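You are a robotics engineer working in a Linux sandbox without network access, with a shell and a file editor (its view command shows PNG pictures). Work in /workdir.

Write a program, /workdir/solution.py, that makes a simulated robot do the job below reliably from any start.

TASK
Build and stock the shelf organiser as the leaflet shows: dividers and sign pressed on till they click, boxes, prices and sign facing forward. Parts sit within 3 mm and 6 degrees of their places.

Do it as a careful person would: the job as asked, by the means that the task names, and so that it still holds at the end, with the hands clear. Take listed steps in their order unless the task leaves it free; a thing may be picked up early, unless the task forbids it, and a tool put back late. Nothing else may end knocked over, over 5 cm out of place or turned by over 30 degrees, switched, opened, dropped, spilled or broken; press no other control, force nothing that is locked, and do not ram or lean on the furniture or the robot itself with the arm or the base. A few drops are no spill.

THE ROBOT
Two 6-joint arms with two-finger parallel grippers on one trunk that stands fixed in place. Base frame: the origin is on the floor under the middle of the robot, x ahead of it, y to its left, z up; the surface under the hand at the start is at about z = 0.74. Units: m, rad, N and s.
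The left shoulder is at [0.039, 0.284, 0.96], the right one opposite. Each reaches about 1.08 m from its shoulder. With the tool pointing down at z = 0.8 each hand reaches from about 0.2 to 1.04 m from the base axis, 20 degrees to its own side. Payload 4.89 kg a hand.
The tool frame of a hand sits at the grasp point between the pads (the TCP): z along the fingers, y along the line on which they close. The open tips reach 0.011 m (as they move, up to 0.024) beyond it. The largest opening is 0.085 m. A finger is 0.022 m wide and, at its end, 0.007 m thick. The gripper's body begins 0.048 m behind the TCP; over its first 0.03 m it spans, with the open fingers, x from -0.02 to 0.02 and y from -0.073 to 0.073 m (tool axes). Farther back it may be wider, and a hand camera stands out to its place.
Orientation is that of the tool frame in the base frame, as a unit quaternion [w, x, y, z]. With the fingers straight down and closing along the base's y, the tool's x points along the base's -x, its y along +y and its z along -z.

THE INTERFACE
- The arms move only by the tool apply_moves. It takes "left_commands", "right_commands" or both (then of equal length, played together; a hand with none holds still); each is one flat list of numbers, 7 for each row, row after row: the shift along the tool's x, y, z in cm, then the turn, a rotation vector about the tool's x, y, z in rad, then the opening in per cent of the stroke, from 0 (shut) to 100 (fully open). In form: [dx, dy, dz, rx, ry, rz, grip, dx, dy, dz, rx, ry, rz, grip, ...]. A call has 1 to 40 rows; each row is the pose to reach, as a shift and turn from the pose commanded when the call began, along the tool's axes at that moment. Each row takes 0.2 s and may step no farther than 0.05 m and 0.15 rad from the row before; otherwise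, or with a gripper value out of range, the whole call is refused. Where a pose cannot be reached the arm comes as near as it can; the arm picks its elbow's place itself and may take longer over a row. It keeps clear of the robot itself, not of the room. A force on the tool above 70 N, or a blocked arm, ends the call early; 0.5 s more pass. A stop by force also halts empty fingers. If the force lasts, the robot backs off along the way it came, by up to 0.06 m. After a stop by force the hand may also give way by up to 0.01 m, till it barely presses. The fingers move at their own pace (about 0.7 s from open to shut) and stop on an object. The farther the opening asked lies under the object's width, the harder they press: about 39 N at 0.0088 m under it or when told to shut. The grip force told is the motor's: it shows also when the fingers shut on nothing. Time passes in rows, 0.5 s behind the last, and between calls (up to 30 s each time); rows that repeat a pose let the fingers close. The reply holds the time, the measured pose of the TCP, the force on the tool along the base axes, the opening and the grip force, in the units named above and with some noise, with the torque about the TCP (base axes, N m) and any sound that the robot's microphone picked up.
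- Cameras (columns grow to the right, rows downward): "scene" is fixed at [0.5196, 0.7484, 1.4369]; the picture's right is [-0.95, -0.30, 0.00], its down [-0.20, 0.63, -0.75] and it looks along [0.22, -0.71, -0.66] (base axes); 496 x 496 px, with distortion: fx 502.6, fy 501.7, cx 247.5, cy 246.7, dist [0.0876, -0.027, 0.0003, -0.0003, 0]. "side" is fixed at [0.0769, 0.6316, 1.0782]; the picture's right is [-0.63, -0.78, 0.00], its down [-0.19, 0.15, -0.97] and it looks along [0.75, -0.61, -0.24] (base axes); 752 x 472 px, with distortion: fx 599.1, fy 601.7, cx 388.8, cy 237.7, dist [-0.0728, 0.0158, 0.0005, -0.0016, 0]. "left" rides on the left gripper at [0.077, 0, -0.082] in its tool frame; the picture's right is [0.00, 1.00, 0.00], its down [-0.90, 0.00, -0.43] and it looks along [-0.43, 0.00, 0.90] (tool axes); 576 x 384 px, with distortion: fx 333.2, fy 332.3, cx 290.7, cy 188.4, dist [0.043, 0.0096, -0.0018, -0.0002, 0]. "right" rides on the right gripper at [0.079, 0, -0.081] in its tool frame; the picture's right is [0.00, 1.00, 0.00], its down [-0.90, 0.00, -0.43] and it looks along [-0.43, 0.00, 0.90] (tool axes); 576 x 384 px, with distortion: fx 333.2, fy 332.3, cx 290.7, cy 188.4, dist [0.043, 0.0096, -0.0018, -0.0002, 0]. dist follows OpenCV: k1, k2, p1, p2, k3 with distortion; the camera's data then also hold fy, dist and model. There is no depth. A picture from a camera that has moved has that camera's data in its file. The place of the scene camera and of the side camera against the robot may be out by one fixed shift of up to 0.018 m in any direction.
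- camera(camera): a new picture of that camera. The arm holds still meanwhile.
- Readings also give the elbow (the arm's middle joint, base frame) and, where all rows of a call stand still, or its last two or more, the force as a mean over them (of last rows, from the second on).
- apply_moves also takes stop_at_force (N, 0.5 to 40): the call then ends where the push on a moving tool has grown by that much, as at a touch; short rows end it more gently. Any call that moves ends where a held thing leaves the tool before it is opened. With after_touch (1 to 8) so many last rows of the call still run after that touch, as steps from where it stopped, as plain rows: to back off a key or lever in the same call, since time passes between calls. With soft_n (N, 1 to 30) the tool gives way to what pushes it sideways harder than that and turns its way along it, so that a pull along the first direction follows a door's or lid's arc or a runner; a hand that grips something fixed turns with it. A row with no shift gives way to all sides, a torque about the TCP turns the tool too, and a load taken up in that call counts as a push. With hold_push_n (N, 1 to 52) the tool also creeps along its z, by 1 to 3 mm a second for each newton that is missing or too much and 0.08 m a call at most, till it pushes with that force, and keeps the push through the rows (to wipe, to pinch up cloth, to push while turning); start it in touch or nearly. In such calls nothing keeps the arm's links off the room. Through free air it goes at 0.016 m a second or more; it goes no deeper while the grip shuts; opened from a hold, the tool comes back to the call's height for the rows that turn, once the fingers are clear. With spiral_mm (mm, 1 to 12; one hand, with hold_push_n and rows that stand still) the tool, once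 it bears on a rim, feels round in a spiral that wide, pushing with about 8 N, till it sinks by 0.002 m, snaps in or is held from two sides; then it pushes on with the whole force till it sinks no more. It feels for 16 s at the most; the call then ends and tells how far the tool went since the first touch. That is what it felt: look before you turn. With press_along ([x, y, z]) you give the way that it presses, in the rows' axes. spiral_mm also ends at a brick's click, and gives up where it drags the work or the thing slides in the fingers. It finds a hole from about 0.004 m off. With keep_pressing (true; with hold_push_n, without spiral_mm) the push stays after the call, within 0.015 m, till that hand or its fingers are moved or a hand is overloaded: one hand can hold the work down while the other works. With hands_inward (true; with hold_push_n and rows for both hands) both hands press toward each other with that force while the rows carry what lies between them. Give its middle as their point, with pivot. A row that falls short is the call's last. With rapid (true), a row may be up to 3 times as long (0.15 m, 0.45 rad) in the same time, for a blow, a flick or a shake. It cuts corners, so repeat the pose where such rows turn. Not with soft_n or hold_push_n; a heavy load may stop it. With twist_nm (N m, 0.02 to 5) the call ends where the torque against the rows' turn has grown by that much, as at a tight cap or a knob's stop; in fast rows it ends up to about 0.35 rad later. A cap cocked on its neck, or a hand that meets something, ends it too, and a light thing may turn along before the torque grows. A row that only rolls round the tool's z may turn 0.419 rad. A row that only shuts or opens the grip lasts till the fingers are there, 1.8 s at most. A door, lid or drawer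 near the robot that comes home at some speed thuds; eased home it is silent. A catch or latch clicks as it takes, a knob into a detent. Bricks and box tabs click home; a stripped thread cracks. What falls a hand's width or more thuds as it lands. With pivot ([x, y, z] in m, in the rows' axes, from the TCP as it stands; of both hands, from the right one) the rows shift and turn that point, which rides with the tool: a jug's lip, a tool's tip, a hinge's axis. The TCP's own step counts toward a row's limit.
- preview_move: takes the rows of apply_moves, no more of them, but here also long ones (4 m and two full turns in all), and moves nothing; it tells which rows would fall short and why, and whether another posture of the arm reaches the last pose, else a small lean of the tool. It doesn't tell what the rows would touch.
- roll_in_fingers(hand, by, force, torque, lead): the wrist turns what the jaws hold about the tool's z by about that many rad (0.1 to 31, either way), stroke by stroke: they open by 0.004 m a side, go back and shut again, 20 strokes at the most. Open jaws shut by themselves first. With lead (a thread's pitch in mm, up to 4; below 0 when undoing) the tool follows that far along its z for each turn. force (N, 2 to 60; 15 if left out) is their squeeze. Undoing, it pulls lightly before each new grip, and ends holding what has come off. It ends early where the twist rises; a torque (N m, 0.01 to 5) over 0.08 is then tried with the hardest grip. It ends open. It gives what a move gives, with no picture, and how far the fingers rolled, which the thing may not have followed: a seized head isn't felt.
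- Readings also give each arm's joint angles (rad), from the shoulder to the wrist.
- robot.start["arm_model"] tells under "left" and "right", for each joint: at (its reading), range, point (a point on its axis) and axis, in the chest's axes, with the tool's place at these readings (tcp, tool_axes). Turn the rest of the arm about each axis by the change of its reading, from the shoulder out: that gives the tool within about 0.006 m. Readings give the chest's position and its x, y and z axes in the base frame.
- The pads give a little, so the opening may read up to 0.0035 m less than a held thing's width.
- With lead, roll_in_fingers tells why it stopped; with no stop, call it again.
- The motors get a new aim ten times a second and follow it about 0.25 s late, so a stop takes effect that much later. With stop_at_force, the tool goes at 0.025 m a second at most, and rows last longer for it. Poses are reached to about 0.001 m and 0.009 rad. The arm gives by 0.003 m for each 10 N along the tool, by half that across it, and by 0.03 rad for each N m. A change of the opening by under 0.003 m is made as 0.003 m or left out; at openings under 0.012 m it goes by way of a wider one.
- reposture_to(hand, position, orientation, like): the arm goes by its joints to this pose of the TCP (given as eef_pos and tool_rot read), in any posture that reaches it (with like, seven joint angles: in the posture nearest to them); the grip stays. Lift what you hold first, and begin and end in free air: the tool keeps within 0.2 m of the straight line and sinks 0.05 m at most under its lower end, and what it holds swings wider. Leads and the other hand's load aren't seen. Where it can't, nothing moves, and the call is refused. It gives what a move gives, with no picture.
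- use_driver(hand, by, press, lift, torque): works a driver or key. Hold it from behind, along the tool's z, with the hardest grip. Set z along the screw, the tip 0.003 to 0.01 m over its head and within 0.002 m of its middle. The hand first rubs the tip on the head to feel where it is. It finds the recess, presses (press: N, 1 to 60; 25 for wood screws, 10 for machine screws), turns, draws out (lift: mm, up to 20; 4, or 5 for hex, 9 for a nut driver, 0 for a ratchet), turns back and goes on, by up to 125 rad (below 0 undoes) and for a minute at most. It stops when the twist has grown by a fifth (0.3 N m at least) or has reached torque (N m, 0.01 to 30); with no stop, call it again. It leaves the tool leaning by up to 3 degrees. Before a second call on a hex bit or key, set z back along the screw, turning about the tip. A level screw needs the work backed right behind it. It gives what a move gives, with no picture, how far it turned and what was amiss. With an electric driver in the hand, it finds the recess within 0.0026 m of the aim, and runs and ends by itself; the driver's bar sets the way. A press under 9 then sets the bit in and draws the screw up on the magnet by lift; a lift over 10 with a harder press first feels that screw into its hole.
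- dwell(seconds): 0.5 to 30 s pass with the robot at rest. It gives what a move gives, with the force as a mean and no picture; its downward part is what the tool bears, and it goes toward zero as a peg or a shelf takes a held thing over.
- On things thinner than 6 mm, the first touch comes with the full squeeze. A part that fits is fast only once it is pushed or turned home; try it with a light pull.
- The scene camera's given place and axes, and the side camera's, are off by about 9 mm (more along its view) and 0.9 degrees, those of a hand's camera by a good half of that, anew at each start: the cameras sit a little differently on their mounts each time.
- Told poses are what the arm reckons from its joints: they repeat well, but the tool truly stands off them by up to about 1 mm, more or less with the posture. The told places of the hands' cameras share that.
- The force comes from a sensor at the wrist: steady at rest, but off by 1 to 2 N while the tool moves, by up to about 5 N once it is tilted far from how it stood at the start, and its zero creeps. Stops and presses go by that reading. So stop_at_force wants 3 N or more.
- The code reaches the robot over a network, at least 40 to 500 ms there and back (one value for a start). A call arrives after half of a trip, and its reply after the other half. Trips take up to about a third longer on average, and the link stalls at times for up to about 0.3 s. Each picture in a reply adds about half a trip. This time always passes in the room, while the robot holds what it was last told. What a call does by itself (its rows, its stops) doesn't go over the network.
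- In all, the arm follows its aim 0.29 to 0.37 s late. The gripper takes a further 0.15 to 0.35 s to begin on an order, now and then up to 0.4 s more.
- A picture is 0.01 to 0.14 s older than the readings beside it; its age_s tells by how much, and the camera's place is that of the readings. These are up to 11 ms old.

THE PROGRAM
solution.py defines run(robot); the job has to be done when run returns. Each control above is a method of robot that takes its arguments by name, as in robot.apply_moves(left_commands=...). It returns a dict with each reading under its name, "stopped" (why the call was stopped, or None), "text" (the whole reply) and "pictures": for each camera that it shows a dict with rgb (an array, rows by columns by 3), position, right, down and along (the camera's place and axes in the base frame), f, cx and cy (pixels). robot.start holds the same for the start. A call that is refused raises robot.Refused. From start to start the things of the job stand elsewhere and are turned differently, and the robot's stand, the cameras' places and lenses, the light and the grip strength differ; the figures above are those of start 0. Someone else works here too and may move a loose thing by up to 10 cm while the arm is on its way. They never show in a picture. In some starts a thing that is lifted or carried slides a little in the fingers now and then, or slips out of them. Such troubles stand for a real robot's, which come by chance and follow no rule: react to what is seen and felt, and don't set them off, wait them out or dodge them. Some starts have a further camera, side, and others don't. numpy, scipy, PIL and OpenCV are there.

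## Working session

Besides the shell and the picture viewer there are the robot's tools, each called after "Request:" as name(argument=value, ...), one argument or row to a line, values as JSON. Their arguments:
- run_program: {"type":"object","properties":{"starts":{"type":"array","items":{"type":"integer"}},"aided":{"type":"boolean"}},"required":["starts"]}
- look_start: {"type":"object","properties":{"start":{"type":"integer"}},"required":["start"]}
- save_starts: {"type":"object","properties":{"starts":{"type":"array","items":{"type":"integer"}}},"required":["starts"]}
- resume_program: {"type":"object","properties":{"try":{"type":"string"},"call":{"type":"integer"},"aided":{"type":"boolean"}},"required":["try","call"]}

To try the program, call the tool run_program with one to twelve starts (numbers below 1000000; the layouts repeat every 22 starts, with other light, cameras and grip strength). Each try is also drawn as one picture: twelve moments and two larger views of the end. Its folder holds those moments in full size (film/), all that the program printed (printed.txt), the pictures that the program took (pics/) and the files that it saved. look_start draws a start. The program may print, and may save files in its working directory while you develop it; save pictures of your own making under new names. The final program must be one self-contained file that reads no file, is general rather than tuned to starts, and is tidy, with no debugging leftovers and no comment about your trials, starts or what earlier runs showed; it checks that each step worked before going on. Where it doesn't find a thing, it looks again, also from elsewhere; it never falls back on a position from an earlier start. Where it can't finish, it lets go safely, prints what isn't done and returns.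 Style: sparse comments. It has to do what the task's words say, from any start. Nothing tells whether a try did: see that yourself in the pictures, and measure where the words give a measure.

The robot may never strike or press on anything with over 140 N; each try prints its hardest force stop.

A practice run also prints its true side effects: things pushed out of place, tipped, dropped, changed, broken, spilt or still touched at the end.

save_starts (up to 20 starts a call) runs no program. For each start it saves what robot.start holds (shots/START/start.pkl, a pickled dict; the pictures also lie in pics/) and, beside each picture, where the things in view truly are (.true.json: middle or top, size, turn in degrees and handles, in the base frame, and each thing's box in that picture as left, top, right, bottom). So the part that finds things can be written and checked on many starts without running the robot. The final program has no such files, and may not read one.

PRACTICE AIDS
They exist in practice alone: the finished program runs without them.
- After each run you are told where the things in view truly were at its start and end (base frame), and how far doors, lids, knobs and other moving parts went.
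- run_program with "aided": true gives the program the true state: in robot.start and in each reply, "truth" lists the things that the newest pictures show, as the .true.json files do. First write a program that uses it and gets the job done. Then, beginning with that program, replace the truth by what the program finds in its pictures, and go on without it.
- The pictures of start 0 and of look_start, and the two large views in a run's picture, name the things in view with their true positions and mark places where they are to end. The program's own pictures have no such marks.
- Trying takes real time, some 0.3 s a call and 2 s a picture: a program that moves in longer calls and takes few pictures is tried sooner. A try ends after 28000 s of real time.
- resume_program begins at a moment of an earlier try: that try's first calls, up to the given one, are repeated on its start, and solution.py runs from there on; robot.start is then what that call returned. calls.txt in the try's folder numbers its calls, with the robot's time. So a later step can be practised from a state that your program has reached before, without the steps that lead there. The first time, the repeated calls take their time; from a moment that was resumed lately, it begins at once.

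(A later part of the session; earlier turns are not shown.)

Request:
run_program(
  starts=[19,20,21,0,1,3],
  aided=true,
)

```text
start 19: the program ran to its end; ended at 2090 s after 1038 calls; force stops 0; side effects: none; picture: runs/016_start19/film.png
truly, at the start (base frame, m): shelf organiser base middle [0.851, -0.049, 0.75], turned -91.0 degrees; clear front stop middle [0.668, 0.272, 0.776], turned -92.0 degrees; clear front stop middle [0.713, 0.27, 0.776], turned -92.0 degrees; clear front stop middle [0.758, 0.269, 0.776], turned -92.0 degrees; grey back stop middle [0.666, 0.168, 0.786], turned -92.0 degrees; grey back stop middle [0.711, 0.166, 0.786], turned -92.0 degrees; grey back stop middle [0.756, 0.165, 0.786], turned -92.0 degrees; pink rose mask box middle [0.763, -0.357, 0.8], turned -34.0 degrees; pink rose mask box middle [0.688, -0.154, 0.8], turned 140.0 degrees; pink price clip middle [0.785, -0.62, 0.758], turned 31.0 degrees; teal sea spray box middle [0.854, -0.505, 0.8], turned -72.0 degrees; teal sea spray box middle [0.663, -0.021, 0.8], turned 175.0 degrees; teal price clip middle [0.758, -0.473, 0.758], turned 102.0 degrees; orange ginger tonic box middle [0.674, -0.399, 0.8], turned -88.0 degrees; orange ginger tonic box middle [1.056, -0.364, 0.8], turned -93.0 degrees; orange price clip middle [0.766, -0.225, 0.758], turned -4.0 degrees
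truly, at the end (base frame, m): shelf organiser base middle [0.833, -0.063, 0.75], turned -91.0 degrees; clear front stop middle [0.759, -0.147, 0.784], turned -91.0 degrees; clear front stop middle [0.76, -0.063, 0.784], turned 89.0 degrees; clear front stop middle [0.76, 0.022, 0.784], turned -91.0 degrees; grey back stop middle [0.871, -0.149, 0.794], turned 89.0 degrees; grey back stop middle [0.872, -0.064, 0.794], turned -91.0 degrees; grey back stop middle [0.872, 0.021, 0.794], turned -91.0 degrees; pink rose mask box middle [0.794, 0.023, 0.812], turned -91.0 degrees; pink rose mask box middle [0.844, 0.022, 0.812], turned -91.0 degrees; pink price clip middle [0.76, 0.022, 0.808], turned -90.0 degrees; teal sea spray box middle [0.793, -0.063, 0.812], turned -91.0 degrees; teal sea spray box middle [0.844, -0.063, 0.812], turned -91.0 degrees; teal price clip middle [0.76, -0.063, 0.808], turned -90.0 degrees; orange ginger tonic box middle [0.842, -0.147, 0.812], turned -91.0 degrees; orange ginger tonic box middle [0.792, -0.149, 0.812], turned -91.0 degrees; orange price clip middle [0.759, -0.147, 0.808], turned -91.0 degrees
the sign slipped out of the fingers; trying again
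The organiser is built and stocked.
cpu 103 calls 1038 views 216 t 2090.0

start 20: the program ran to its end; ended at 1737 s after 862 calls; force stops 0; side effects: none; picture: runs/016_start20/film.png
truly, at the start (base frame, m): shelf organiser base middle [0.866, 0.087, 0.75], turned 167.0 degrees; clear front stop middle [0.647, 0.426, 0.776], turned -95.0 degrees; clear front stop middle [0.692, 0.421, 0.776], turned -95.0 degrees; clear front stop middle [0.737, 0.417, 0.776], turned -95.0 degrees; grey back stop middle [0.64, 0.322, 0.786], turned -95.0 degrees; grey back stop middle [0.685, 0.318, 0.786], turned -95.0 degrees; grey back stop middle [0.73, 0.314, 0.786], turned -95.0 degrees; pink rose mask box middle [0.68, -0.126, 0.8], turned -18.0 degrees; pink rose mask box middle [0.9, -0.095, 0.8], turned 179.0 degrees; pink price clip middle [0.742, -0.303, 0.758], turned -42.0 degrees; teal sea spray box middle [0.883, -0.248, 0.8], turned 162.0 degrees; teal sea spray box middle [0.792, -0.208, 0.8], turned 83.0 degrees; teal price clip middle [0.768, -0.07, 0.758], turned -12.0 degrees; orange ginger tonic box middle [0.918, -0.47, 0.8], turned 25.0 degrees; orange ginger tonic box middle [1.022, -0.199, 0.8], turned -72.0 degrees; orange price clip middle [0.761, -0.398, 0.758], turned -81.0 degrees
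truly, at the end (base frame, m): shelf organiser base middle [0.755, 0.124, 0.75], turned 163.0 degrees; clear front stop middle [0.696, 0.22, 0.784], turned 163.0 degrees; clear front stop middle [0.777, 0.195, 0.784], turned 163.0 degrees; clear front stop middle [0.858, 0.17, 0.784], turned 163.0 degrees; grey back stop middle [0.663, 0.113, 0.794], turned 163.0 degrees; grey back stop middle [0.744, 0.088, 0.794], turned 163.0 degrees; grey back stop middle [0.825, 0.062, 0.794], turned 163.0 degrees; pink rose mask box middle [0.848, 0.138, 0.812], turned 163.0 degrees; pink rose mask box middle [0.833, 0.089, 0.812], turned 163.0 degrees; pink price clip middle [0.858, 0.17, 0.808], turned 163.0 degrees; teal sea spray box middle [0.768, 0.162, 0.812], turned 163.0 degrees; teal sea spray box middle [0.753, 0.115, 0.812], turned 163.0 degrees; teal price clip middle [0.778, 0.195, 0.808], turned 163.0 degrees; orange ginger tonic box middle [0.671, 0.141, 0.812], turned 163.0 degrees; orange ginger tonic box middle [0.686, 0.187, 0.812], turned 163.0 degrees; orange price clip middle [0.695, 0.22, 0.808], turned 163.0 degrees
the orange box slipped out of the fingers; trying again
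The organiser is built and stocked.
cpu 93 calls 862 views 183 t 1736.6

start 21: the program ran to its end; ended at 2193 s after 895 calls; force stops 0; side effects: none; picture: runs/016_start21/film.png
truly, at the start (base frame, m): shelf organiser base middle [0.87, -0.009, 0.75], turned -91.0 degrees; clear front stop middle [0.664, 0.376, 0.776], turned -89.0 degrees; clear front stop middle [0.709, 0.377, 0.776], turned -89.0 degrees; clear front stop middle [0.754, 0.378, 0.776], turned -89.0 degrees; grey back stop middle [0.669, 0.272, 0.786], turned -89.0 degrees; grey back stop middle [0.714, 0.273, 0.786], turned -89.0 degrees; grey back stop middle [0.759, 0.274, 0.786], turned -89.0 degrees; pink rose mask box middle [0.732, -0.429, 0.8], turned -169.0 degrees; pink rose mask box middle [0.849, -0.495, 0.8], turned 53.0 degrees; pink price clip middle [0.71, -0.228, 0.758], turned 175.0 degrees; teal sea spray box middle [1.059, -0.277, 0.8], turned -41.0 degrees; teal sea spray box middle [0.685, 0.017, 0.8], turned -143.0 degrees; teal price clip middle [0.691, -0.078, 0.758], turned 158.0 degrees; orange ginger tonic box middle [0.652, -0.378, 0.8], turned 112.0 degrees; orange ginger tonic box middle [1.056, -0.133, 0.8], turned 158.0 degrees; orange price clip middle [0.716, -0.164, 0.758], turned 56.0 degrees
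truly, at the end (base frame, m): shelf organiser base middle [0.833, 0.02, 0.75], turned -91.0 degrees; clear front stop middle [0.759, 0.021, 0.784], turned -91.0 degrees; clear front stop middle [0.76, 0.106, 0.784], turned -91.0 degrees; clear front stop middle [0.758, -0.064, 0.784], turned 89.0 degrees; grey back stop middle [0.87, -0.065, 0.794], turned -91.0 degrees; grey back stop middle [0.871, 0.019, 0.794], turned -91.0 degrees; grey back stop middle [0.872, 0.105, 0.794], turned -90.0 degrees; pink rose mask box middle [0.843, 0.106, 0.812], turned -91.0 degrees; pink rose mask box middle [0.794, 0.106, 0.812], turned -91.0 degrees; pink price clip middle [0.76, 0.106, 0.808], turned -91.0 degrees; teal sea spray box middle [0.794, 0.021, 0.812], turned -91.0 degrees; teal sea spray box middle [0.843, 0.02, 0.812], turned -91.0 degrees; teal price clip middle [0.759, 0.021, 0.808], turned -91.0 degrees; orange ginger tonic box middle [0.791, -0.064, 0.812], turned -90.0 degrees; orange ginger tonic box middle [0.84, -0.065, 0.812], turned -90.0 degrees; orange price clip middle [0.758, -0.063, 0.808], turned -91.0 degrees
the teal box is not in its place; trying again
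The organiser is built and stocked.
cpu 79 calls 895 views 189 t 2192.6

start 0: the program ran to its end; ended at 2634 s after 1066 calls; force stops 0; side effects: none; picture: runs/016_start0/film.png
truly, at the start (base frame, m): shelf organiser base middle [0.876, -0.032, 0.75], turned 95.0 degrees; clear front stop middle [0.656, 0.287, 0.776], turned -78.0 degrees; clear front stop middle [0.7, 0.296, 0.776], turned -78.0 degrees; clear front stop middle [0.744, 0.306, 0.776], turned -78.0 degrees; grey back stop middle [0.679, 0.186, 0.786], turned -78.0 degrees; grey back stop middle [0.723, 0.195, 0.786], turned -78.0 degrees; grey back stop middle [0.767, 0.204, 0.786], turned -78.0 degrees; pink rose mask box middle [1.038, -0.03, 0.8], turned 73.0 degrees; pink rose mask box middle [0.89, -0.409, 0.8], turned -115.0 degrees; pink price clip middle [0.805, -0.485, 0.758], turned -157.0 degrees; teal sea spray box middle [0.814, -0.555, 0.8], turned -115.0 degrees; teal sea spray box middle [0.716, -0.449, 0.8], turned -38.0 degrees; teal price clip middle [0.942, -0.23, 0.758], turned 91.0 degrees; orange ginger tonic box middle [0.681, -0.544, 0.8], turned 153.0 degrees; orange ginger tonic box middle [0.776, -0.277, 0.8], turned 161.0 degrees; orange price clip middle [0.681, -0.105, 0.758], turned 64.0 degrees
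truly, at the end (base frame, m): shelf organiser base middle [0.72, -0.078, 0.75], turned 83.0 degrees; clear front stop middle [0.804, -0.003, 0.784], turned -97.0 degrees; clear front stop middle [0.783, -0.172, 0.784], turned -97.0 degrees; clear front stop middle [0.793, -0.087, 0.784], turned -97.0 degrees; grey back stop middle [0.672, -0.158, 0.794], turned -97.0 degrees; grey back stop middle [0.683, -0.074, 0.794], turned -97.0 degrees; grey back stop middle [0.693, 0.011, 0.794], turned -97.0 degrees; pink rose mask box middle [0.701, -0.161, 0.812], turned 83.0 degrees; pink rose mask box middle [0.75, -0.167, 0.812], turned 83.0 degrees; pink price clip middle [0.783, -0.173, 0.808], turned 83.0 degrees; teal sea spray box middle [0.76, -0.084, 0.812], turned 83.0 degrees; teal sea spray box middle [0.711, -0.078, 0.812], turned 83.0 degrees; teal price clip middle [0.793, -0.087, 0.808], turned 83.0 degrees; orange ginger tonic box middle [0.771, 0.001, 0.812], turned 83.0 degrees; orange ginger tonic box middle [0.721, 0.008, 0.812], turned 83.0 degrees; orange price clip middle [0.804, -0.003, 0.808], turned 83.0 degrees
Stopped: there is no more headway.
Not in place: pink price clip
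cpu 161 calls 1066 views 241 t 2634.1

start 1: the program ran to its end; ended at 1960 s after 972 calls; force stops 0; side effects: none; picture: runs/016_start1/film.png
truly, at the start (base frame, m): shelf organiser base middle [0.762, 0.111, 0.75], turned -14.0 degrees; clear front stop middle [0.661, 0.452, 0.776], turned -99.0 degrees; clear front stop middle [0.706, 0.445, 0.776], turned -99.0 degrees; clear front stop middle [0.75, 0.438, 0.776], turned -99.0 degrees; grey back stop middle [0.647, 0.349, 0.786], turned -99.0 degrees; grey back stop middle [0.692, 0.342, 0.786], turned -99.0 degrees; grey back stop middle [0.736, 0.335, 0.786], turned -99.0 degrees; pink rose mask box middle [0.972, 0.005, 0.8], turned 104.0 degrees; pink rose mask box middle [0.894, -0.466, 0.8], turned -106.0 degrees; pink price clip middle [0.664, -0.383, 0.758], turned 39.0 degrees; teal sea spray box middle [1.061, -0.167, 0.8], turned -52.0 degrees; teal sea spray box middle [0.786, -0.407, 0.8], turned 10.0 degrees; teal price clip middle [0.732, -0.182, 0.758], turned 170.0 degrees; orange ginger tonic box middle [0.735, -0.256, 0.8], turned -97.0 degrees; orange ginger tonic box middle [0.815, -0.108, 0.8], turned -66.0 degrees; orange price clip middle [0.624, -0.236, 0.758], turned 94.0 degrees
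truly, at the end (base frame, m): shelf organiser base middle [0.762, 0.111, 0.75], turned -14.0 degrees; clear front stop middle [0.828, 0.019, 0.784], turned 166.0 degrees; clear front stop middle [0.663, 0.059, 0.784], turned 166.0 degrees; clear front stop middle [0.745, 0.04, 0.784], turned 166.0 degrees; grey back stop middle [0.854, 0.128, 0.794], turned 166.0 degrees; grey back stop middle [0.771, 0.148, 0.794], turned 166.0 degrees; grey back stop middle [0.689, 0.168, 0.794], turned 166.0 degrees; pink rose mask box middle [0.683, 0.141, 0.812], turned -14.0 degrees; pink rose mask box middle [0.67, 0.093, 0.812], turned -13.0 degrees; pink price clip middle [0.662, 0.059, 0.808], turned -14.0 degrees; teal sea spray box middle [0.752, 0.072, 0.812], turned -14.0 degrees; teal sea spray box middle [0.764, 0.121, 0.812], turned -14.0 degrees; teal price clip middle [0.744, 0.04, 0.808], turned -14.0 degrees; orange ginger tonic box middle [0.836, 0.052, 0.812], turned -14.0 degrees; orange ginger tonic box middle [0.846, 0.1, 0.812], turned -14.0 degrees; orange price clip middle [0.827, 0.019, 0.808], turned -14.0 degrees
the orange box is not in its place; trying again
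The organiser is built and stocked.
cpu 106 calls 972 views 206 t 1959.8

start 3: the program ran to its end; ended at 1873 s after 926 calls; force stops 0; side effects: none; picture: runs/016_start3/film.png
truly, at the start (base frame, m): shelf organiser base middle [0.845, 0.1, 0.75], turned -90.0 degrees; clear front stop middle [0.685, 0.436, 0.776], turned -78.0 degrees; clear front stop middle [0.729, 0.445, 0.776], turned -78.0 degrees; clear front stop middle [0.772, 0.455, 0.776], turned -78.0 degrees; grey back stop middle [0.709, 0.335, 0.786], turned -78.0 degrees; grey back stop middle [0.753, 0.344, 0.786], turned -78.0 degrees; grey back stop middle [0.797, 0.354, 0.786], turned -78.0 degrees; pink rose mask box middle [0.784, -0.095, 0.8], turned 91.0 degrees; pink rose mask box middle [0.661, -0.196, 0.8], turned 35.0 degrees; pink price clip middle [1.017, -0.338, 0.758], turned -105.0 degrees; teal sea spray box middle [0.911, -0.223, 0.8], turned 159.0 degrees; teal sea spray box middle [0.756, -0.367, 0.8], turned -38.0 degrees; teal price clip middle [0.659, 0.011, 0.758], turned -93.0 degrees; orange ginger tonic box middle [0.822, -0.23, 0.8], turned 126.0 degrees; orange ginger tonic box middle [0.679, -0.069, 0.8], turned 57.0 degrees; orange price clip middle [0.759, -0.456, 0.758], turned 104.0 degrees
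truly, at the end (base frame, m): shelf organiser base middle [0.845, 0.1, 0.75], turned -90.0 degrees; clear front stop middle [0.771, 0.1, 0.784], turned -90.0 degrees; clear front stop middle [0.771, 0.185, 0.784], turned -90.0 degrees; clear front stop middle [0.771, 0.015, 0.784], turned 90.0 degrees; grey back stop middle [0.883, 0.015, 0.794], turned 90.0 degrees; grey back stop middle [0.883, 0.1, 0.794], turned -90.0 degrees; grey back stop middle [0.883, 0.184, 0.794], turned -90.0 degrees; pink rose mask box middle [0.854, 0.185, 0.812], turned -90.0 degrees; pink rose mask box middle [0.805, 0.186, 0.812], turned -90.0 degrees; pink price clip middle [0.771, 0.184, 0.808], turned -90.0 degrees; teal sea spray box middle [0.855, 0.1, 0.812], turned -90.0 degrees; teal sea spray box middle [0.805, 0.1, 0.812], turned -90.0 degrees; teal price clip middle [0.771, 0.1, 0.808], turned -90.0 degrees; orange ginger tonic box middle [0.804, 0.015, 0.812], turned -89.0 degrees; orange ginger tonic box middle [0.854, 0.015, 0.812], turned -90.0 degrees; orange price clip middle [0.771, 0.015, 0.808], turned -90.0 degrees
the pink box is not in its place; trying again
The organiser is built and stocked.
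cpu 94 calls 926 views 197 t 1873.0
```

```bash
cd /workdir; python3 lg.py '016_start0' 170 | grep -v '??\|slipped out' | tail -90
```

```text
## runs/016_start0
s [50 128s] pull [-180. -160.    0.] ['orange box', 'orange price clip'] right
s [85]   !! None stopped in row 12 (right hand): the held thing left the tool; the commanded pose is now the measured one
s [85 198s] pulled stopped in row 12 (right hand): the held thing left the tool; the commanded pose is now the measured one [-63.  -56.7  -0.4]
s [98 237s] found v30 v31 v32 base [ 0.834 -0.066  0.746] [0. 0. 1.] 0.87
s [98 237s] pull [-140. -100.    0.] [] right
s [106]   !! None stopped in row 11 (right hand): the held thing left the tool; the commanded pose is now the measured one
s [106 261s] pulled stopped in row 11 (right hand): the held thing left the tool; the commanded pose is now the measured one [-65.5 -46.7  -0.2]
s [118 293s] found v34 v35 v36 base [ 0.791 -0.093  0.746] [-0.  0.  1.] 0.91
s [118 293s] pull [-20.  60.   0.] [] left
s [126 316s] pulled None [-20.5  54.9  -3. ]
s [139 355s] found v38 v39 v40 base [ 0.773 -0.039  0.746] [-0.  0.  1.] 0.86
s [139 355s] pull [-60. -40.   0.] ['orange price clip'] right
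s [162 411s] pulled None [-58.3 -38.1  -1.5]
s [175 444s] found v45 v46 v47 base [ 0.721 -0.078  0.746] [-0.  0.  1.] 0.95
s1 [273 655s] lower None [0.2 0.5 4.9]
s2 [287]   !! None stopped in row 6 (left hand): the held thing left the tool; the commanded pose is now the measured one
s2 [296 708s] found v67 v68 v69 divider [0.953 0.278 0.75 ] [-0.  1. -0.] 0.87
s8 [486]   !! thud stopped in row 12 (left hand): the held thing left the tool; the commanded pose is now the measured one
s8 [496 1164s] found v106 v107 v108 front stop [0.846 0.154 0.745] [0.02 1.   0.05] 0.73
s8 [503 1187s] found v106 v107 v108 v109 v110 v111 front stop [0.847 0.155 0.745] [0.04 1.   0.02] 0.69
s8 [512 1220s] found v106 v107 v108 v109 v110 v111 v112 v113 v114 front stop [0.847 0.155 0.744] [-0.    1.   -0.01] 0.73
s10 [580 1369s] hold v129 [-7.9 -0.6 -0.3][ 0.3  0.1 -0.1] 0.91 
s10 [594 1394s] hold v132 [-6.5 -0.5  4.9][-0.1 -7.6  0.2] 0.80 
s12 [665 1543s] hold v145 v146 [1.2 0.5 5. ][-0.  -0.5  0.2] 0.92 
s15 [751 1723s] lower None [-0.4  0.   5.2]
s15 [756 1733s] hold v162 v163 [-0.2 -0.1  5.5][-0.  -0.2  0.1] 0.89 
s17 [806]   !! thud stopped in row 20 (right hand): the held thing left the tool; the commanded pose is now the measured one
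s17 [814 1858s] found v172 v173 v174 teal box [ 0.871 -0.388  0.761] [-0.05  1.    0.  ] 0.90
s17 [822]   !! thud stopped in row 13 (right hand): the held thing left the tool; the commanded pose is now the measured one
s17 [830 1899s] found v176 v177 v178 teal box [ 0.86  -0.325  0.762] [-0.  1. -0.] 0.94
s19 [923 2101s] hold v196 v197 [ 0.  -0.7  7.2][-0.  -0.1 -0.1] 0.85 
s19 the pink price clip is not in its place; trying again
s19 no pink price clip can be brought to its place; trying again
s19 [956 2200s] found v202 v203 v204 pink price clip [ 0.784 -0.173  0.809] [-0. -0.  1.] 0.88
s19 no pink price clip can be brought to its place; trying again
s19 [965 2235s] found v205 v206 v207 pink price clip [ 0.784 -0.173  0.809] [-0. -0.  1.] 0.92
s19 no pink price clip can be brought to its place; trying again
s19 [974 2270s] found v208 v209 v210 pink price clip [ 0.784 -0.173  0.809] [-0. -0.  1.] 0.92
s19 no pink price clip can be brought to its place; trying again
s19 [983 2306s] found v211 v212 v213 pink price clip [ 0.784 -0.173  0.809] [-0. -0.  1.] 0.92
s19 no pink price clip can be brought to its place; trying again
s19 [992 2341s] found v214 v215 v216 pink price clip [ 0.784 -0.173  0.809] [-0. -0.  1.] 0.92
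s19 no pink price clip can be brought to its place; trying again
s19 [1001 2376s] found v217 v218 v219 pink price clip [ 0.784 -0.173  0.809] [-0. -0.  1.] 0.90
s19 no pink price clip can be brought to its place; trying again
s19 [1010 2411s] found v220 v221 v222 pink price clip [ 0.784 -0.173  0.809] [-0. -0.  1.] 0.91
s19 no pink price clip can be brought to its place; trying again
s19 [1019 2446s] found v223 v224 v225 pink price clip [ 0.784 -0.173  0.809] [-0. -0.  1.] 0.92
s19 no pink price clip can be brought to its place; trying again
s19 [1028 2481s] found v226 v227 v228 pink price clip [ 0.784 -0.173  0.809] [-0. -0.  1.] 0.92
s19 no pink price clip can be brought to its place; trying again
s19 [1037 2516s] found v229 v230 v231 pink price clip [ 0.784 -0.173  0.809] [-0.  0.  1.] 0.92
s19 no pink price clip can be brought to its place; trying again
s19 [1046 2551s] found v232 v233 v234 pink price clip [ 0.784 -0.173  0.809] [-0. -0.  1.] 0.93
s19 no pink price clip can be brought to its place; trying again
s19 [1055 2586s] found v235 v236 v237 pink price clip [ 0.784 -0.173  0.809] [-0. -0.  1.] 0.93
s19 no pink price clip can be brought to its place; trying again
s19 [1064 2622s] found v238 v239 v240 pink price clip [ 0.784 -0.173  0.809] [-0. -0.  1.] 0.93
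s19 no pink price clip can be brought to its place; trying again
s19 Stopped: there is no more headway.
s19 Not in place: pink price clip
s19 cpu 161 calls 1066 views 241 t 2634.1
   err rms true [0.8 0.4 0.2] seen-true [0.4 0.3 0.5] ['s10 pink price clip seen[-1.1 -0.6 -0.1] true[-1.7 -0.9 -0. ]', 's19 pink price clip seen[-1.7 -0.4 -0.4] true[-1.8  0.1 -0. ]']
```

```bash
cd /workdir; grep -n "pink price clip\|^=== step 1[01]\|=== step 19" runs/016_start0/log.txt | head -30 | cut -c1-200; sed -n '/=== step 10/,/=== step 11/p' runs/016_start0/log.txt | cut -c1-200; sed -n '/=== step 19/,$p' runs/016_start0/log.txt | head -30 | cut -c1-200
```

```text
227:=== step 10 call 570
234:[585 1376s] leg pink price clip [ 0.805 -0.485  0.758] [('r', 'x52', [-0.0, 0.3, 1.0], [0.83, -0.5], 0.0)]
240:[599 1402s] leg pink price clip [ 0.818 -0.497  0.758] [('r', 'y14', [-0.0, -0.0, 1.0], [0.78, -0.17], 0.0)]
249:[624 1450s] done v137 v138 [-1.1 -0.6 -0.1][-0.   0.   0.6] 0.91 pink price clip TRUE [-1.7 -0.9 -0. ] yaw 0.0 tilt 0
250:=== step 11 call 624
362:=== step 19 call 895
389:[947 2167s] done v198 v199 v200 v201 [-1.7 -0.4 -0.4][-0.  -0.   0.2] 0.90 pink price clip TRUE [-1.8  0.1 -0. ] yaw 0.0 tilt 0
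390:the pink price clip is not in its place; trying again
391:no pink price clip can be brought to its place; trying again
392:[950]   ?? pink price clip [0.783, -0.173, 0.808] 83.0 tilt 0 lost
393:[956 2200s] found v202 v203 v204 pink price clip [ 0.784 -0.173  0.809] [-0. -0.  1.] 0.88
394:no pink price clip can be brought to its place; trying again
395:[965 2235s] found v205 v206 v207 pink price clip [ 0.784 -0.173  0.809] [-0. -0.  1.] 0.92
396:no pink price clip can be brought to its place; trying again
397:[974 2270s] found v208 v209 v210 pink price clip [ 0.784 -0.173  0.809] [-0. -0.  1.] 0.92
398:no pink price clip can be brought to its place; trying again
399:[983 2306s] found v211 v212 v213 pink price clip [ 0.784 -0.173  0.809] [-0. -0.  1.] 0.92
400:no pink price clip can be brought to its place; trying again
401:[992 2341s] found v214 v215 v216 pink price clip [ 0.784 -0.173  0.809] [-0. -0.  1.] 0.92
402:no pink price clip can be brought to its place; trying again
403:[1001 2376s] found v217 v218 v219 pink price clip [ 0.784 -0.173  0.809] [-0. -0.  1.] 0.90
404:no pink price clip can be brought to its place; trying again
405:[1010 2411s] found v220 v221 v222 pink price clip [ 0.784 -0.173  0.809] [-0. -0.  1.] 0.91
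406:no pink price clip can be brought to its place; trying again
407:[1019 2446s] found v223 v224 v225 pink price clip [ 0.784 -0.173  0.809] [-0. -0.  1.] 0.92
408:no pink price clip can be brought to its place; trying again
409:[1028 2481s] found v226 v227 v228 pink price clip [ 0.784 -0.173  0.809] [-0. -0.  1.] 0.92
410:no pink price clip can be brought to its place; trying again
411:[1037 2516s] found v229 v230 v231 pink price clip [ 0.784 -0.173  0.809] [-0.  0.  1.] 0.92
412:no pink price clip can be brought to its place; trying again
=== step 10 call 570
[570 1342s] leg teal box [ 0.814 -0.555  0.8  ] [('r', 'x54', [-0.0, -0.0, 1.0], [0.88, -0.65], 0.0)]
[574 1358s] seen v128 [ 0.2 -0.3 -0. ][ 0.  -0.  -0.5] 0.79 
[577 1365s] grip 0.0533 0.054
[580 1369s] hold v129 [-7.9 -0.6 -0.3][ 0.3  0.1 -0.1] 0.91 
[582 1373s] down force [ 0.3 -0.2 -2.1]
[585 1376s] seen v130 [ 0.4 -0.1 -0. ][-0.  -0.  -0.5] 0.84 
[585 1376s] leg pink price clip [ 0.805 -0.485  0.758] [('r', 'x52', [-0.0, 0.3, 1.0], [0.83, -0.5], 0.0)]
[588 1382s] seen v131 [ 0.2 -0.4 -0. ][ 0.  -0.   0.3] 0.73 
[591 1390s] grip 0.0518 0.052
[594 1394s] hold v132 [-6.5 -0.5  4.9][-0.1 -7.6  0.2] 0.80 
[596 1399s] down force [-0.9  0.1 -5.7]
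[599 1402s] seen v133 [ 0.4 -7.3 -0. ][ 0.   0.  -0.4] 0.83 
[599 1402s] leg pink price clip [ 0.818 -0.497  0.758] [('r', 'y14', [-0.0, -0.0, 1.0], [0.78, -0.17], 0.0)]
[602 1409s] seen v134 [-0.3  0.8 -0. ][-0.  -0.   0.1] 0.78 
[605 1416s] grip 0.014 0.014
[613 1436s] base v135 [-0.2  1.4 -1. ] 0.86 0.08 
[613 1436s] base v136 [ 0.6 -0.6  0.5] 0.87 0.12 
[613 1436s] hold v135 v136 [ 0.3  0.  -0.2][ 0.1 -0.6  0. ] 0.88 
[620 1447s] lower None [ 0.5 -0.4  0.5]
[624 1450s] base v137 [-0.1 -0.  -0.1] 0.91 0.08 
[624 1450s] base v138 [ 0.7 -0.7  0.6] 0.88 0.11 
[624 1450s] done v137 v138 [-1.1 -0.6 -0.1][-0.   0.   0.6] 0.91 pink price clip TRUE [-1.7 -0.9 -0. ] yaw 0.0 tilt 0
=== step 11 call 624
=== step 19 call 895
[895 2032s] leg sign [ 0.99  -0.369  0.83 ] [('r', 'x14', [-0.0, -0.6, 0.8], [0.9, -0.37], 0.0)]
[899 2044s] seen v192 [-0.1 -0.1 -0. ][0.  0.  0.4] 0.83 
[902 2050s] grip 0.014 0.0135
[905 2055s] hold v193 [-0.4 -0.3  0.8][-0.1 -0.3  0.2] 0.85 
[907 2059s] down force [-0.3 -0.1 -1. ]
[910 2062s] seen v194 [ 0.1 -0.5 -0. ][0. 0. 0.] 0.83 
[910 2062s] leg sign [ 0.9   -0.375  0.83 ] [('r', 'y4', [-0.0, -0.0, 1.0], [0.65, -0.07], 0.0)]
[913 2071s] seen v195 [-0.4 -0.3  0. ][-0.   0.  -0.4] 0.76 
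[916 2077s] grip 0.004 0.004
[923 2101s] base v196 [ 0.5  0.4 -0.3] 0.81 0.17 
[923 2101s] base v197 [ 1.6 -0.9  0.9] 0.92 0.36 
[923 2101s] hold v196 v197 [ 0.  -0.7  7.2][-0.  -0.1 -0.1] 0.85 
[928 2109s] lower None [-0.   0.5  0.5]
[929 2111s] press 25 
[930]   !! snap 
[930 2114s] press 40 snap
[947 2167s] base v198 [-0.   0.  -0.2] 0.89 0.12 
[947 2167s] base v199 [ 0.  -1.6  0.4] 0.83 0.11 
[947 2167s] base v200 [-0.8  0.2  0.2] 0.83 0.11 
[947 2167s] base v201 [-1.6 -0.9  0.7] 0.93 0.09 
[947 2167s] done v198 v199 v200 v201 [ 0.3 -0.1 -0.5][-0.  -0.   0.1] 0.87 pink box TRUE [ 0.2  0.1 -0. ] yaw 0.0 tilt 0
[947 2167s] done v198 v199 v200 v201 [-0.2 -0.2 -0.4][-0.  -0.   0.1] 0.91 pink box TRUE [ 0.3 -0.  -0. ] yaw 0.0 tilt 0
[947 2167s] done v198 v199 v200 v201 [-1.4  0.1 -0.5][-0.   0.  -0.1] 0.88 teal box TRUE [-1.2  0.1 -0. ] yaw 0.0 tilt 0
[947 2167s] done v198 v199 v200 v201 [-1.1 -0.  -0.3][-0.  0. -0.] 0.90 teal box TRUE [-1.1 -0.1 -0. ] yaw 0.0 tilt 0
[947 2167s] done v198 v199 v200 v201 [ 0.  -1.  -0.5][ 0.  -0.  -0.5] 0.94 orange box TRUE [-0.5 -0.7  0. ] yaw 0.0 tilt 0
[947 2167s] done v198 v199 v200 v201 [ 0.4 -0.  -0.3][-0.  -0.  -0.2] 0.91 orange box TRUE [0.5 0.3 0. ] yaw 0.0 tilt 0
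[947 2167s] done v198 v199 v200 v201 [-1.7 -0.4 -0.4][-0.  -0.   0.2] 0.90 pink price clip TRUE [-1.8  0.1 -0. ] yaw 0.0 tilt 0
the pink price clip is not in its place; trying again
no pink price clip can be brought to its place; trying again
```

```bash
cd /workdir; for s in 19 20 21 1 3; do python3 lg.py "016_start$s" 190 | grep -v '??\|slipped out'; done
```

```text
## runs/016_start19
s [50 118s] pull [-20. -20.   0.] ['orange price clip'] right
s [71 154s] pulled None [-18.1 -18.   -1.4]
s [84 190s] found v27 v28 v29 base [ 0.834 -0.064  0.746] [ 0. -0.  1.] 0.95
s0 [121]   !! thud stopped in row 10 (left hand): the held thing left the tool; the commanded pose is now the measured one
s0 [132 294s] found v37 v38 v39 divider [0.814 0.025 0.761] [0. 1. 0.] 0.91
s0 [141]   !! None stopped in row 5 (right hand): the held thing left the tool; the commanded pose is now the measured one
s0 [152 350s] found v41 v42 v43 divider [0.829 0.019 0.761] [-0.  1.  0.] 0.81
s3 [288]   !! None stopped in row 2 (left hand): the held thing left the tool; the commanded pose is now the measured one
s3 [297 637s] found v66 v67 v68 divider [0.816 0.462 0.75 ] [ 0.  1. -0.] 0.83
s3 [331 710s] lower None [0.4 0.2 6.1]
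s5 the back stop is not in its place; trying again
s5 the back stop is not in its place; trying again
s6 [464 958s] lower None [-0.3  0.2 53. ]
s6 [474 967s] lower None [-0.   0.4 58. ]
s6 [475 980s] spiral None [-0.   0.4 35.9]
s6 [485 990s] lower None [ 0.2 -0.4 58.3]
s6 [486 1003s] spiral None [ 0.1 -0.3 43.3]
s6 the back stop does not go home; trying again
s6 [490 1018s] hold v107 [ 5.5 -0.1 -2.9][-0.1  1.3 -0. ] 0.79 
s6 [510 1060s] hold v110 v111 [-5.3  0.3 -6.4][ 0.  13.5  0. ] 0.73 
s7 [539 1115s] lower None [ 0.6  0.7 52.6]
s7 [549 1125s] lower None [ 0.   0.5 53.8]
s7 [550 1138s] spiral None [ 0.   0.5 53.8]
s7 [560 1147s] lower None [-0.6 -0.8 56.4]
s7 [561 1160s] spiral None [-0.5 -0.5 46.3]
s7 the front stop does not go home; trying again
s7 [589 1215s] lower None [-0.5  0.1 57.6]
s7 [599 1224s] lower None [-1.2  0.4 59.6]
s7 [600 1237s] spiral None [-1.2  0.5 59.6]
s7 [610 1246s] lower None [-1.2  0.6 59.9]
s7 [611 1259s] spiral None [-1.2  0.6 59.9]
s7 the front stop does not go home; trying again
s7 [615 1270s] hold v130 [-8.2  0.1  4.5][ 0.1 -9.  -0. ] 0.68 
s7 [633 1304s] hold v133 v134 [-1.9  0.2 -9.3][  0.  -13.9   0.1] 0.78 
s13 [794]   !! None stopped in row 5 (left hand): the held thing left the tool; the commanded pose is now the measured one
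s13 [803 1642s] found v166 v167 v168 pink box [ 0.682 -0.166  0.8  ] [0. 0. 1.] 0.90
s19 [984]   !! thud stopped in row 14 (right hand): the held thing left the tool; the commanded pose is now the measured one
s19 [992 1988s] found v204 v205 v206 sign [ 0.897 -0.291  0.835] [ 0.07 -0.01  1.  ] 0.84
s19 [1010 2028s] lower None [-0.   0.6  7.7]
s19 The organiser is built and stocked.
s19 cpu 103 calls 1038 views 216 t 2090.0
   err rms true [0.7 0.9 0.3] seen-true [0.5 0.6 1.5] ['s14 teal box seen[-0.1  1.1  0.1] true[-0.1  2.  -0. ]', 's19 teal box seen[ 0.   1.3 -0.6] true[-0.1  2.  -0. ]']
## runs/016_start20
s [48 92s] pull [-120.   40.    0.] [] left
s [56]   !! None stopped in row 14 (left hand): the held thing left the tool; the commanded pose is now the measured one
s [56 133s] pulled stopped in row 14 (left hand): the held thing left the tool; the commanded pose is now the measured one [-99.1  33.4   0.1]
s [68 160s] found v23 v24 v25 base [0.802 0.108 0.746] [-0. -0.  1.] 0.83
s [68 160s] pull [-60.  20.   0.] [] left
s [75 175s] pulled None [-56.7  19.   -1.2]
s [87 203s] found v27 v28 v29 base [0.755 0.123 0.746] [ 0. -0.  1.] 0.81
s1 [170 363s] lower None [-0.6  0.4  6.8]
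s1 [180 373s] lower None [ 0.5 -0.1  8.8]
s1 [181]   !! None stopped in row 6 (left hand): it sank and bears again, or is held from two sides; the commanded pose is now th
s1 [181 379s] spiral stopped in row 6 (left hand): it sank and bears again, or is held from two sides; the commanded pose is now the measured one [-1.2 -0.3  2. ]
s2 row 1 steps farther than a row can; nothing moved; trying again
s3 [266]   !! None stopped in row 6 (left hand): the held thing left the tool; the commanded pose is now the measured one
s3 [275 564s] found v61 v62 v63 divider [0.836 0.346 0.764] [0. 0. 1.] 0.87
s3 [293 606s] lower None [ 0.1 -0.1  5.4]
s4 [316 650s] lower None [0.6 0.4 5.4]
s4 [321 656s] hold v70 v71 [ 0.3 -0.3  5.1][-0.1  0.   0. ] 0.67 
s7 the front stop is not in its place; trying again
s7 [412 828s] hold v91 v92 [ 0.6 -0.5 -4. ][ 0.1  0.1 -0.1] 0.69 
s10 [483 971s] hold v108 v109 [-5.5 -0.1 -5.3][ 0.  -0.2  0. ] 0.78 
s11 [507 1013s] hold v113 [-6.  -0.5  0.9][ 0.   0.4 -0. ] 0.88 
s13 [579 1144s] hold v126 v127 [ 2.3 -0.1  5.5][ 0.1 -2.3 -0.2] 0.82 
s14 [610 1198s] lower force [ 0.1  0.3 13.9]
s14 [615 1203s] hold v133 v134 [ 3.5 -0.3 13. ][-0.   0.8 -0. ] 0.71 
s18 row 1 steps farther than a row can; nothing moved; trying again
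s18 row 1 steps farther than a row can; nothing moved; trying again
s18 [774 1541s] hold v164 [-0.4 -0.5  4.4][ 0.1  1.1 -0. ] 0.82 
s18 [788]   !! None stopped in row 5 (left hand): the held thing left the tool; the commanded pose is now the measured one
s18 [798 1594s] found v167 v168 v169 orange box [ 0.719 -0.049  0.8  ] [0. 0. 1.] 0.92
s19 The organiser is built and stocked.
s19 cpu 93 calls 862 views 183 t 1736.6
   err rms true [0.6 0.6 0.2] seen-true [0.4 0.6 1.5] ['s13 pink box seen[-0.2  0.4 -0.3] true[ 0.2  1.9 -0. ]']
## runs/016_start21
s [48 116s] pull [-40.  40.   0.] [] left
s [56 159s] pulled None [-37.6  36.9  -0.8]
s [69 200s] found v23 v24 v25 base [0.833 0.02  0.746] [ 0. -0.  1.] 0.95
s [79 227s] hold v27 [-10.9   0.1   7. ][ 0.2 -8.1  0.2] 0.78 
s [93 255s] hold v30 [-4.7  0.4  2.1][ 0.1 -1.  -0.1] 0.90 
s0 the fingers missed the divider; trying again
s0 [116 313s] found v33 v34 v35 divider [0.868 0.201 0.75 ] [-0.  1.  0.] 0.89
s0 [126 348s] hold v37 [-0.1 -0.   4.2][0.1 0.8 0.1] 0.85 
s3 [278 706s] hold v64 v65 [0.2 0.2 4.3][ 0.1 -0.2  0.3] 0.90 
s6 the back stop is not in its place; trying again
s7 [401 999s] lower None [ 0.2 -0.3 51.9]
s7 [411 1015s] lower None [-0.1  0.8 54.1]
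s7 [412 1028s] spiral None [-0.1  0.7 49.2]
s7 [422 1044s] lower None [-0.3  0.6 57.8]
s7 [423 1057s] spiral None [-0.2  0.7 52.6]
s7 the front stop does not go home; trying again
s7 [428 1074s] hold v94 [  5.    0.2 -10.9][-0.2 -4.3  0. ] 0.84 
s7 the front stop is not where it was; trying again
s7 [442 1105s] found v96 v97 v98 front stop [0.742 0.376 0.764] [ 0.02  1.   -0.  ] 0.85
s9 [496 1237s] hold v110 [-3.3  0.1 16.2][0. 0. 0.] 0.83 
s9 [508]   !! None stopped in row 2 (left hand): the held thing left the tool; the commanded pose is now the measured one
s9 the fingers missed the front stop; trying again
s9 [517 1288s] found v113 v114 v115 front stop [0.753 0.335 0.762] [0. 1. 0.] 0.88
s9 [535 1332s] lower None [-0.   0.5 24. ]
s15 [702 1715s] lower None [-0.4  0.   5.1]
s15 [707 1723s] hold v151 v152 [ 1.8 -0.   5. ][0.2 0.4 0.1] 0.79 
s19 [834 2031s] hold v175 [ 4.1  1.  -5.4][-0.1  0.4  0. ] 0.77 
s19 the teal box is not in its place; trying again
s19 The organiser is built and stocked.
s19 cpu 79 calls 895 views 189 t 2192.6
   err rms true [0.7 0.6 0.2] seen-true [0.4 0.5 1.1] []
## runs/016_start1
s0 [68 154s] lower None [-0.1  0.2 14.1]
s0 row 1 steps farther than a row can; nothing moved; trying again
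s0 [99 213s] lower None [ 0.4  0.7 18.2]
s0 [109 226s] lower None [-0.4  0.9 10.4]
s0 [110]   !! None stopped in row 6 (left hand): it sank and bears again, or is held from two sides; the commanded pose is now th
s0 [110 232s] spiral stopped in row 6 (left hand): it sank and bears again, or is held from two sides; the commanded pose is now the measured one [-2.1 -0.4  1.4]
s1 [146 303s] lower None [-0.  -0.  15.2]
s1 [156 313s] lower None [-1.  -0.6 16.2]
s1 [157 326s] spiral None [-1.  -0.6 16.2]
s1 [167 335s] lower None [-0.2  0.1 16.5]
s1 [168 348s] spiral None [-0.1 -0.   8.6]
s1 the divider does not go home; trying again
s2 [232 470s] lower None [ 0.5 -0.3 14.1]
s2 [242 479s] lower None [ 0.7  0.  17.3]
s2 [243 492s] spiral None [ 0.7  0.  17.3]
s2 [253 501s] lower None [-0.1  0.  16. ]
s2 [254 513s] spiral None [-0.1  0.2  9.5]
s2 the divider does not go home; trying again
s3 [324]   !! None stopped in row 9 (left hand): the held thing left the tool; the commanded pose is now the measured one
s3 [333 666s] found v71 v72 v73 divider [0.892 0.514 0.764] [ 0. -0.  1.] 0.84
s7 [434 866s] hold v93 v94 [0.2 0.1 7.5][ 0.3 -0.1  0.2] 0.80 
s9 [483 953s] lower None [ 0.2 -0.3 45.8]
s11 the fingers struck the teal price clip; trying again
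s11 [543 1068s] found v115 v116 v117 teal price clip [ 0.731 -0.182  0.758] [-0.  0.  1.] 0.92
s11 [567]   !! None stopped in row 7 (right hand): the held thing left the tool; the commanded pose is now the measured one
s11 [577 1143s] found v122 v123 v124 teal price clip [ 0.681 -0.073  0.758] [-0.  0.  1.] 0.86
s11 [586]   !! None stopped in row 5 (left hand): the held thing left the tool; the commanded pose is now the measured one
s11 [597 1197s] found v126 v127 v128 teal price clip [ 0.694 -0.055  0.758] [-0.  0.  1.] 0.91
s13 [655 1310s] hold v140 v141 [10.3 -0.2 11.3][ 0.1 -0.4  0.1] 0.86 
s16 [729]   !! thud stopped in row 15 (right hand): the held thing left the tool; the commanded pose is now the measured one
s16 [740 1469s] found v155 v156 v157 pink box [ 0.845 -0.114  0.767] [-1. -0.  0.] 0.82
s16 [752]   !! None stopped in row 13 (right hand): the held thing left the tool; the commanded pose is now the measured one
s16 [763 1539s] found v160 v161 v162 pink box [ 0.753 -0.094  0.767] [-1. -0. -0.] 0.83
s19 [900 1816s] hold v189 v190 [-0.4  0.9  5.4][-0.3  0.1  0. ] 0.84 
s19 [905 1823s] lower None [ 0.2 -0.5  7.7]
s19 the orange box is not in its place; trying again
s19 The organiser is built and stocked.
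s19 cpu 106 calls 972 views 206 t 1959.8
   err rms true [0.7 0.8 0.2] seen-true [0.5 0.8 0.4] ['s13 pink box seen[ 1.2  0.4 -0.3] true[ 1.1  1.5 -0. ]']
## runs/016_start3
s3 [168]   !! None stopped in row 6 (left hand): the held thing left the tool; the commanded pose is now the measured one
s3 [177 364s] found v42 v43 v44 divider [0.962 0.588 0.75 ] [-0.  1.  0.] 0.82
s3 [200]   !! None stopped in row 10 (left hand): the held thing left the tool; the commanded pose is now the measured one
s3 [209 434s] found v49 v50 v51 divider [0.845 0.561 0.75 ] [-0.  1.  0.] 0.82
s3 [240 497s] lower None [0.4 0.7 8. ]
s7 row 1 steps farther than a row can; nothing moved; trying again
s7 row 1 steps farther than a row can; nothing moved; trying again
s7 [376]   !! None stopped in row 5 (left hand): the held thing left the tool; the commanded pose is now the measured one
s7 [384 802s] found v85 v86 v87 front stop [0.748 0.448 0.783] [-0.02  0.75  0.67] 0.76
s7 [391 821s] found v85 v86 v87 v88 v89 v90 front stop [0.748 0.448 0.782] [-0.02  0.74  0.67] 0.73
s8 [421]   !! None stopped in row 8 (left hand): the held thing left the tool; the commanded pose is now the measured one
s8 [430 900s] found v97 v98 v99 front stop [0.725 0.398 0.764] [-0.    1.    0.03] 0.88
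s9 [465 978s] hold v106 v107 [-6.6 -0.5 -0.7][ 0.  -0.5 -0.1] 0.79 
s10 [481 1010s] hold v111 [-3.7 -0.4  3.6][-0.1  1.1  0.2] 0.90 
s11 [536 1109s] lower None [-0.1 -0.3 36. ]
s11 [550 1122s] lower None [ 0.2  0.1 26.7]
s11 [551 1135s] spiral None [ 0.2  0.1 26.7]
s11 [556 1139s] hold v123 v124 [ 0.4 -0.1 -3.6][ 0.1 -3.2  0. ] 0.71 
s11 [565 1148s] lower None [ 0.4  1.5 38.2]
s11 [566 1161s] spiral None [ 0.5  1.7 26.8]
s11 the teal price clip does not go home; trying again
s12 [616 1258s] hold v133 v134 [ 0.7 -0.3  4.6][-0.1 -0.8 -0. ] 0.74 
s14 [666]   !! None stopped in row 11 (right hand): the held thing left the tool; the commanded pose is now the measured one
s14 [674 1367s] found v143 v144 v145 teal box [ 0.905 -0.173  0.8  ] [-0. -0.  1.] 0.92
s14 the teal box is not in its place; trying again
s19 [841]   !! None stopped in row 26 (right hand): the held thing left the tool; the commanded pose is now the measured one
s19 [850 1695s] found v178 v179 v180 sign [ 0.879 -0.121  0.83 ] [0. 0. 1.] 0.88
s19 the pink box is not in its place; trying again
s19 The organiser is built and stocked.
s19 cpu 94 calls 926 views 197 t 1873.0
   err rms true [0.7 0.4 0.2] seen-true [0.4 0.6 0.9] ['s16 pink box seen[ 1.3 -0.3 -0.3] true[ 2.   0.5 -0. ]', 's19 pink box seen[ 1.7 -0.4 -0.2] true[ 2.   0.4 -0. ]']
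```

```bash
cd /workdir; head -c 1500 runs/016_start1/calls.txt; echo; sed -n '/=== step 0/,/=== step 1 /p' runs/016_start1/log.txt | cut -c1-200; ls runs/016_start1 | head -40
```

```text
1 3.3 s apply_moves
2 6.4 s apply_moves
3 6.4 s camera
4 9.0 s apply_moves
5 9.1 s camera
6 12.0 s apply_moves
7 12.1 s camera
8 14.6 s apply_moves
9 14.7 s camera
10 17.6 s apply_moves
11 17.7 s camera
12 20.2 s apply_moves
13 20.3 s camera
14 24.9 s apply_moves
15 26.8 s apply_moves
16 26.8 s camera
17 29.4 s apply_moves
18 29.4 s camera
19 32.2 s apply_moves
20 32.3 s camera
21 34.8 s apply_moves
22 34.9 s camera
23 37.8 s apply_moves
24 37.9 s camera
25 40.4 s apply_moves
26 40.5 s camera
27 45.8 s apply_moves
28 49.1 s apply_moves
29 49.1 s camera
30 52.5 s apply_moves
31 52.6 s camera
32 56.9 s apply_moves
33 57.0 s camera
34 61.3 s apply_moves
35 61.4 s camera
36 64.7 s apply_moves
37 64.8 s camera
38 69.5 s apply_moves
39 75.0 s apply_moves
40 75.1 s camera
41 78.4 s apply_moves
42 78.5 s camera
43 82.8 s apply_moves
44 82.9 s camera
45 87.2 s apply_moves
46 87.3 s camera
47 90.6 s apply_moves
48 90.7 s camera
49 116.8 s apply_moves
50 116.8 s camera
51 122.2 s apply_moves
52 126.3 s apply_moves
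53 128.2 s apply_moves
54 128.2 s camera
55 129.2 s apply_moves
56 131.9 s apply_moves
57 133.6 s apply_moves
58 134.7 s apply_moves
59 138.9 s apply_moves
60 139.0 s camera
61 147.4 s apply_moves
62 147.5 s camera
63 148.4 s apply_moves
64 149.6 s apply_moves
65 150.7 s apply_moves
66 151.8 s apply_moves
67 152.9 s apply_moves
68 153.9 s apply_moves
69 155.0 s apply_moves
70 155.1 s camera
71 157.5 s apply_moves
72 163.1 s apply_moves
73 167.3 s apply_moves
74 167.4 s camera

=== step 0 call 50
[50 117s] leg divider [0.869 0.303 0.764] [('l', 'y4', [-0.0, -0.0, 1.0], [0.64, 0.12], 0.0)]
[54 128s] seen v23 [ 0.1 -0.3 -0. ][-0.   0.  -0.1] 0.81 
[57 134s] grip 0.004 0.004
[63 148s] base v24 [-1.7 -0.9 -0.1] 0.62 0.55 
[63 148s] base v25 [ 3.3  0.  -0.1] 0.92 0.82 
[63 148s] hold v24 v25 [-0.7  0.1  2.1][0.  0.1 0.1] 0.91 
[68 154s] lower None [-0.1  0.2 14.1]
row 1 steps farther than a row can; nothing moved; trying again
[75 167s] hold v27 [ 0.3 -0.   0.6][ 0.1  0.1 -0. ] 0.89 
[77 171s] down force [-0.3  0.7 -2. ]
[80 174s] seen v28 [-0.8  0.4 -0. ][0.  0.  0.4] 0.88 
[80 174s] leg divider [0.868 0.303 0.764] [('l', 'y4', [-0.0, -0.0, 1.0], [0.63, 0.12], 0.0)]
[84 182s] seen v29 [-0.5 -0.  -0. ][ 0. -0. -0.] 0.81 
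[87 187s] grip 0.004 0.004
[94 208s] base v30 [ 0.1  0.1 -0.1] 0.60 0.58 
[94 208s] base v31 [ 3.1 -0.3  0. ] 0.92 0.84 
[94 208s] hold v31 [-0.3 -0.9  0.3][-0.   0.2 -0.1] 0.92 
[99 213s] lower None [ 0.4  0.7 18.2]
[104 220s] base v32 [ 0.2 -0.3 -0.2] 0.60 0.60 
[104 220s] base v33 [ 3.8 -0.1  0.1] 0.93 0.88 
[104 220s] hold v33 [-0.  -0.  -0.3][-0.1  0.1 -0. ] 0.92 
[109 226s] lower None [-0.4  0.9 10.4]
[110]   !! None stopped in row 6 (left hand): it sank and bears again, or is held from two sides; the commanded pose is now th
[110 232s] spiral stopped in row 6 (left hand): it sank and bears again, or is held from two sides; the commanded pose is now the measured one [-2.1 -0.4  1.4]
[111]   !! snap 
[111 234s] press 25 snap
=== step 1 call 114
calls.txt
film
film.png
log.txt
pics
printed.txt
solution.py
state0.pkl
state1.pkl
state10.pkl
state11.pkl
state12.pkl
state13.pkl
state14.pkl
state15.pkl
state16.pkl
state17.pkl
state18.pkl
state19.pkl
state2.pkl
state3.pkl
state4.pkl
state5.pkl
state6.pkl
state7.pkl
state8.pkl
state9.pkl
survey.pkl
views.pkl
```

```bash
cd /workdir; awk 'NR>=58 && NR<=112' runs/016_start1/calls.txt | cut -c1-220
```

```text
58 134.7 s apply_moves
59 138.9 s apply_moves
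60 139.0 s camera
61 147.4 s apply_moves
62 147.5 s camera
63 148.4 s apply_moves
64 149.6 s apply_moves
65 150.7 s apply_moves
66 151.8 s apply_moves
67 152.9 s apply_moves
68 153.9 s apply_moves
69 155.0 s apply_moves
70 155.1 s camera
71 157.5 s apply_moves
72 163.1 s apply_moves
73 167.3 s apply_moves
74 167.4 s camera
75 168.4 s apply_moves
76 170.6 s apply_moves
77 172.1 s apply_moves
78 173.8 s apply_moves
79 173.8 s camera
80 178.9 s apply_moves
81 181.0 s apply_moves
82 182.1 s apply_moves
83 182.2 s camera
84 183.1 s apply_moves
85 185.8 s apply_moves
86 187.3 s apply_moves
87 188.4 s apply_moves
88 193.9 s apply_moves
89 198.0 s apply_moves
90 198.0 s camera
91 206.6 s apply_moves
92 206.6 s camera
93 207.6 s apply_moves
94 208.7 s apply_moves
95 209.8 s apply_moves
96 210.9 s apply_moves
97 212.0 s apply_moves
98 212.8 s apply_moves
99 213.9 s apply_moves
100 214.0 s camera
101 218.8 s apply_moves
102 218.9 s camera
103 219.9 s apply_moves
104 221.0 s apply_moves
105 222.1 s apply_moves
106 223.2 s apply_moves
107 224.2 s apply_moves
108 225.7 s apply_moves
109 231.9 s apply_moves
110 233.8 s apply_moves
111 234.6 s apply_moves
112 237.0 s apply_moves
```

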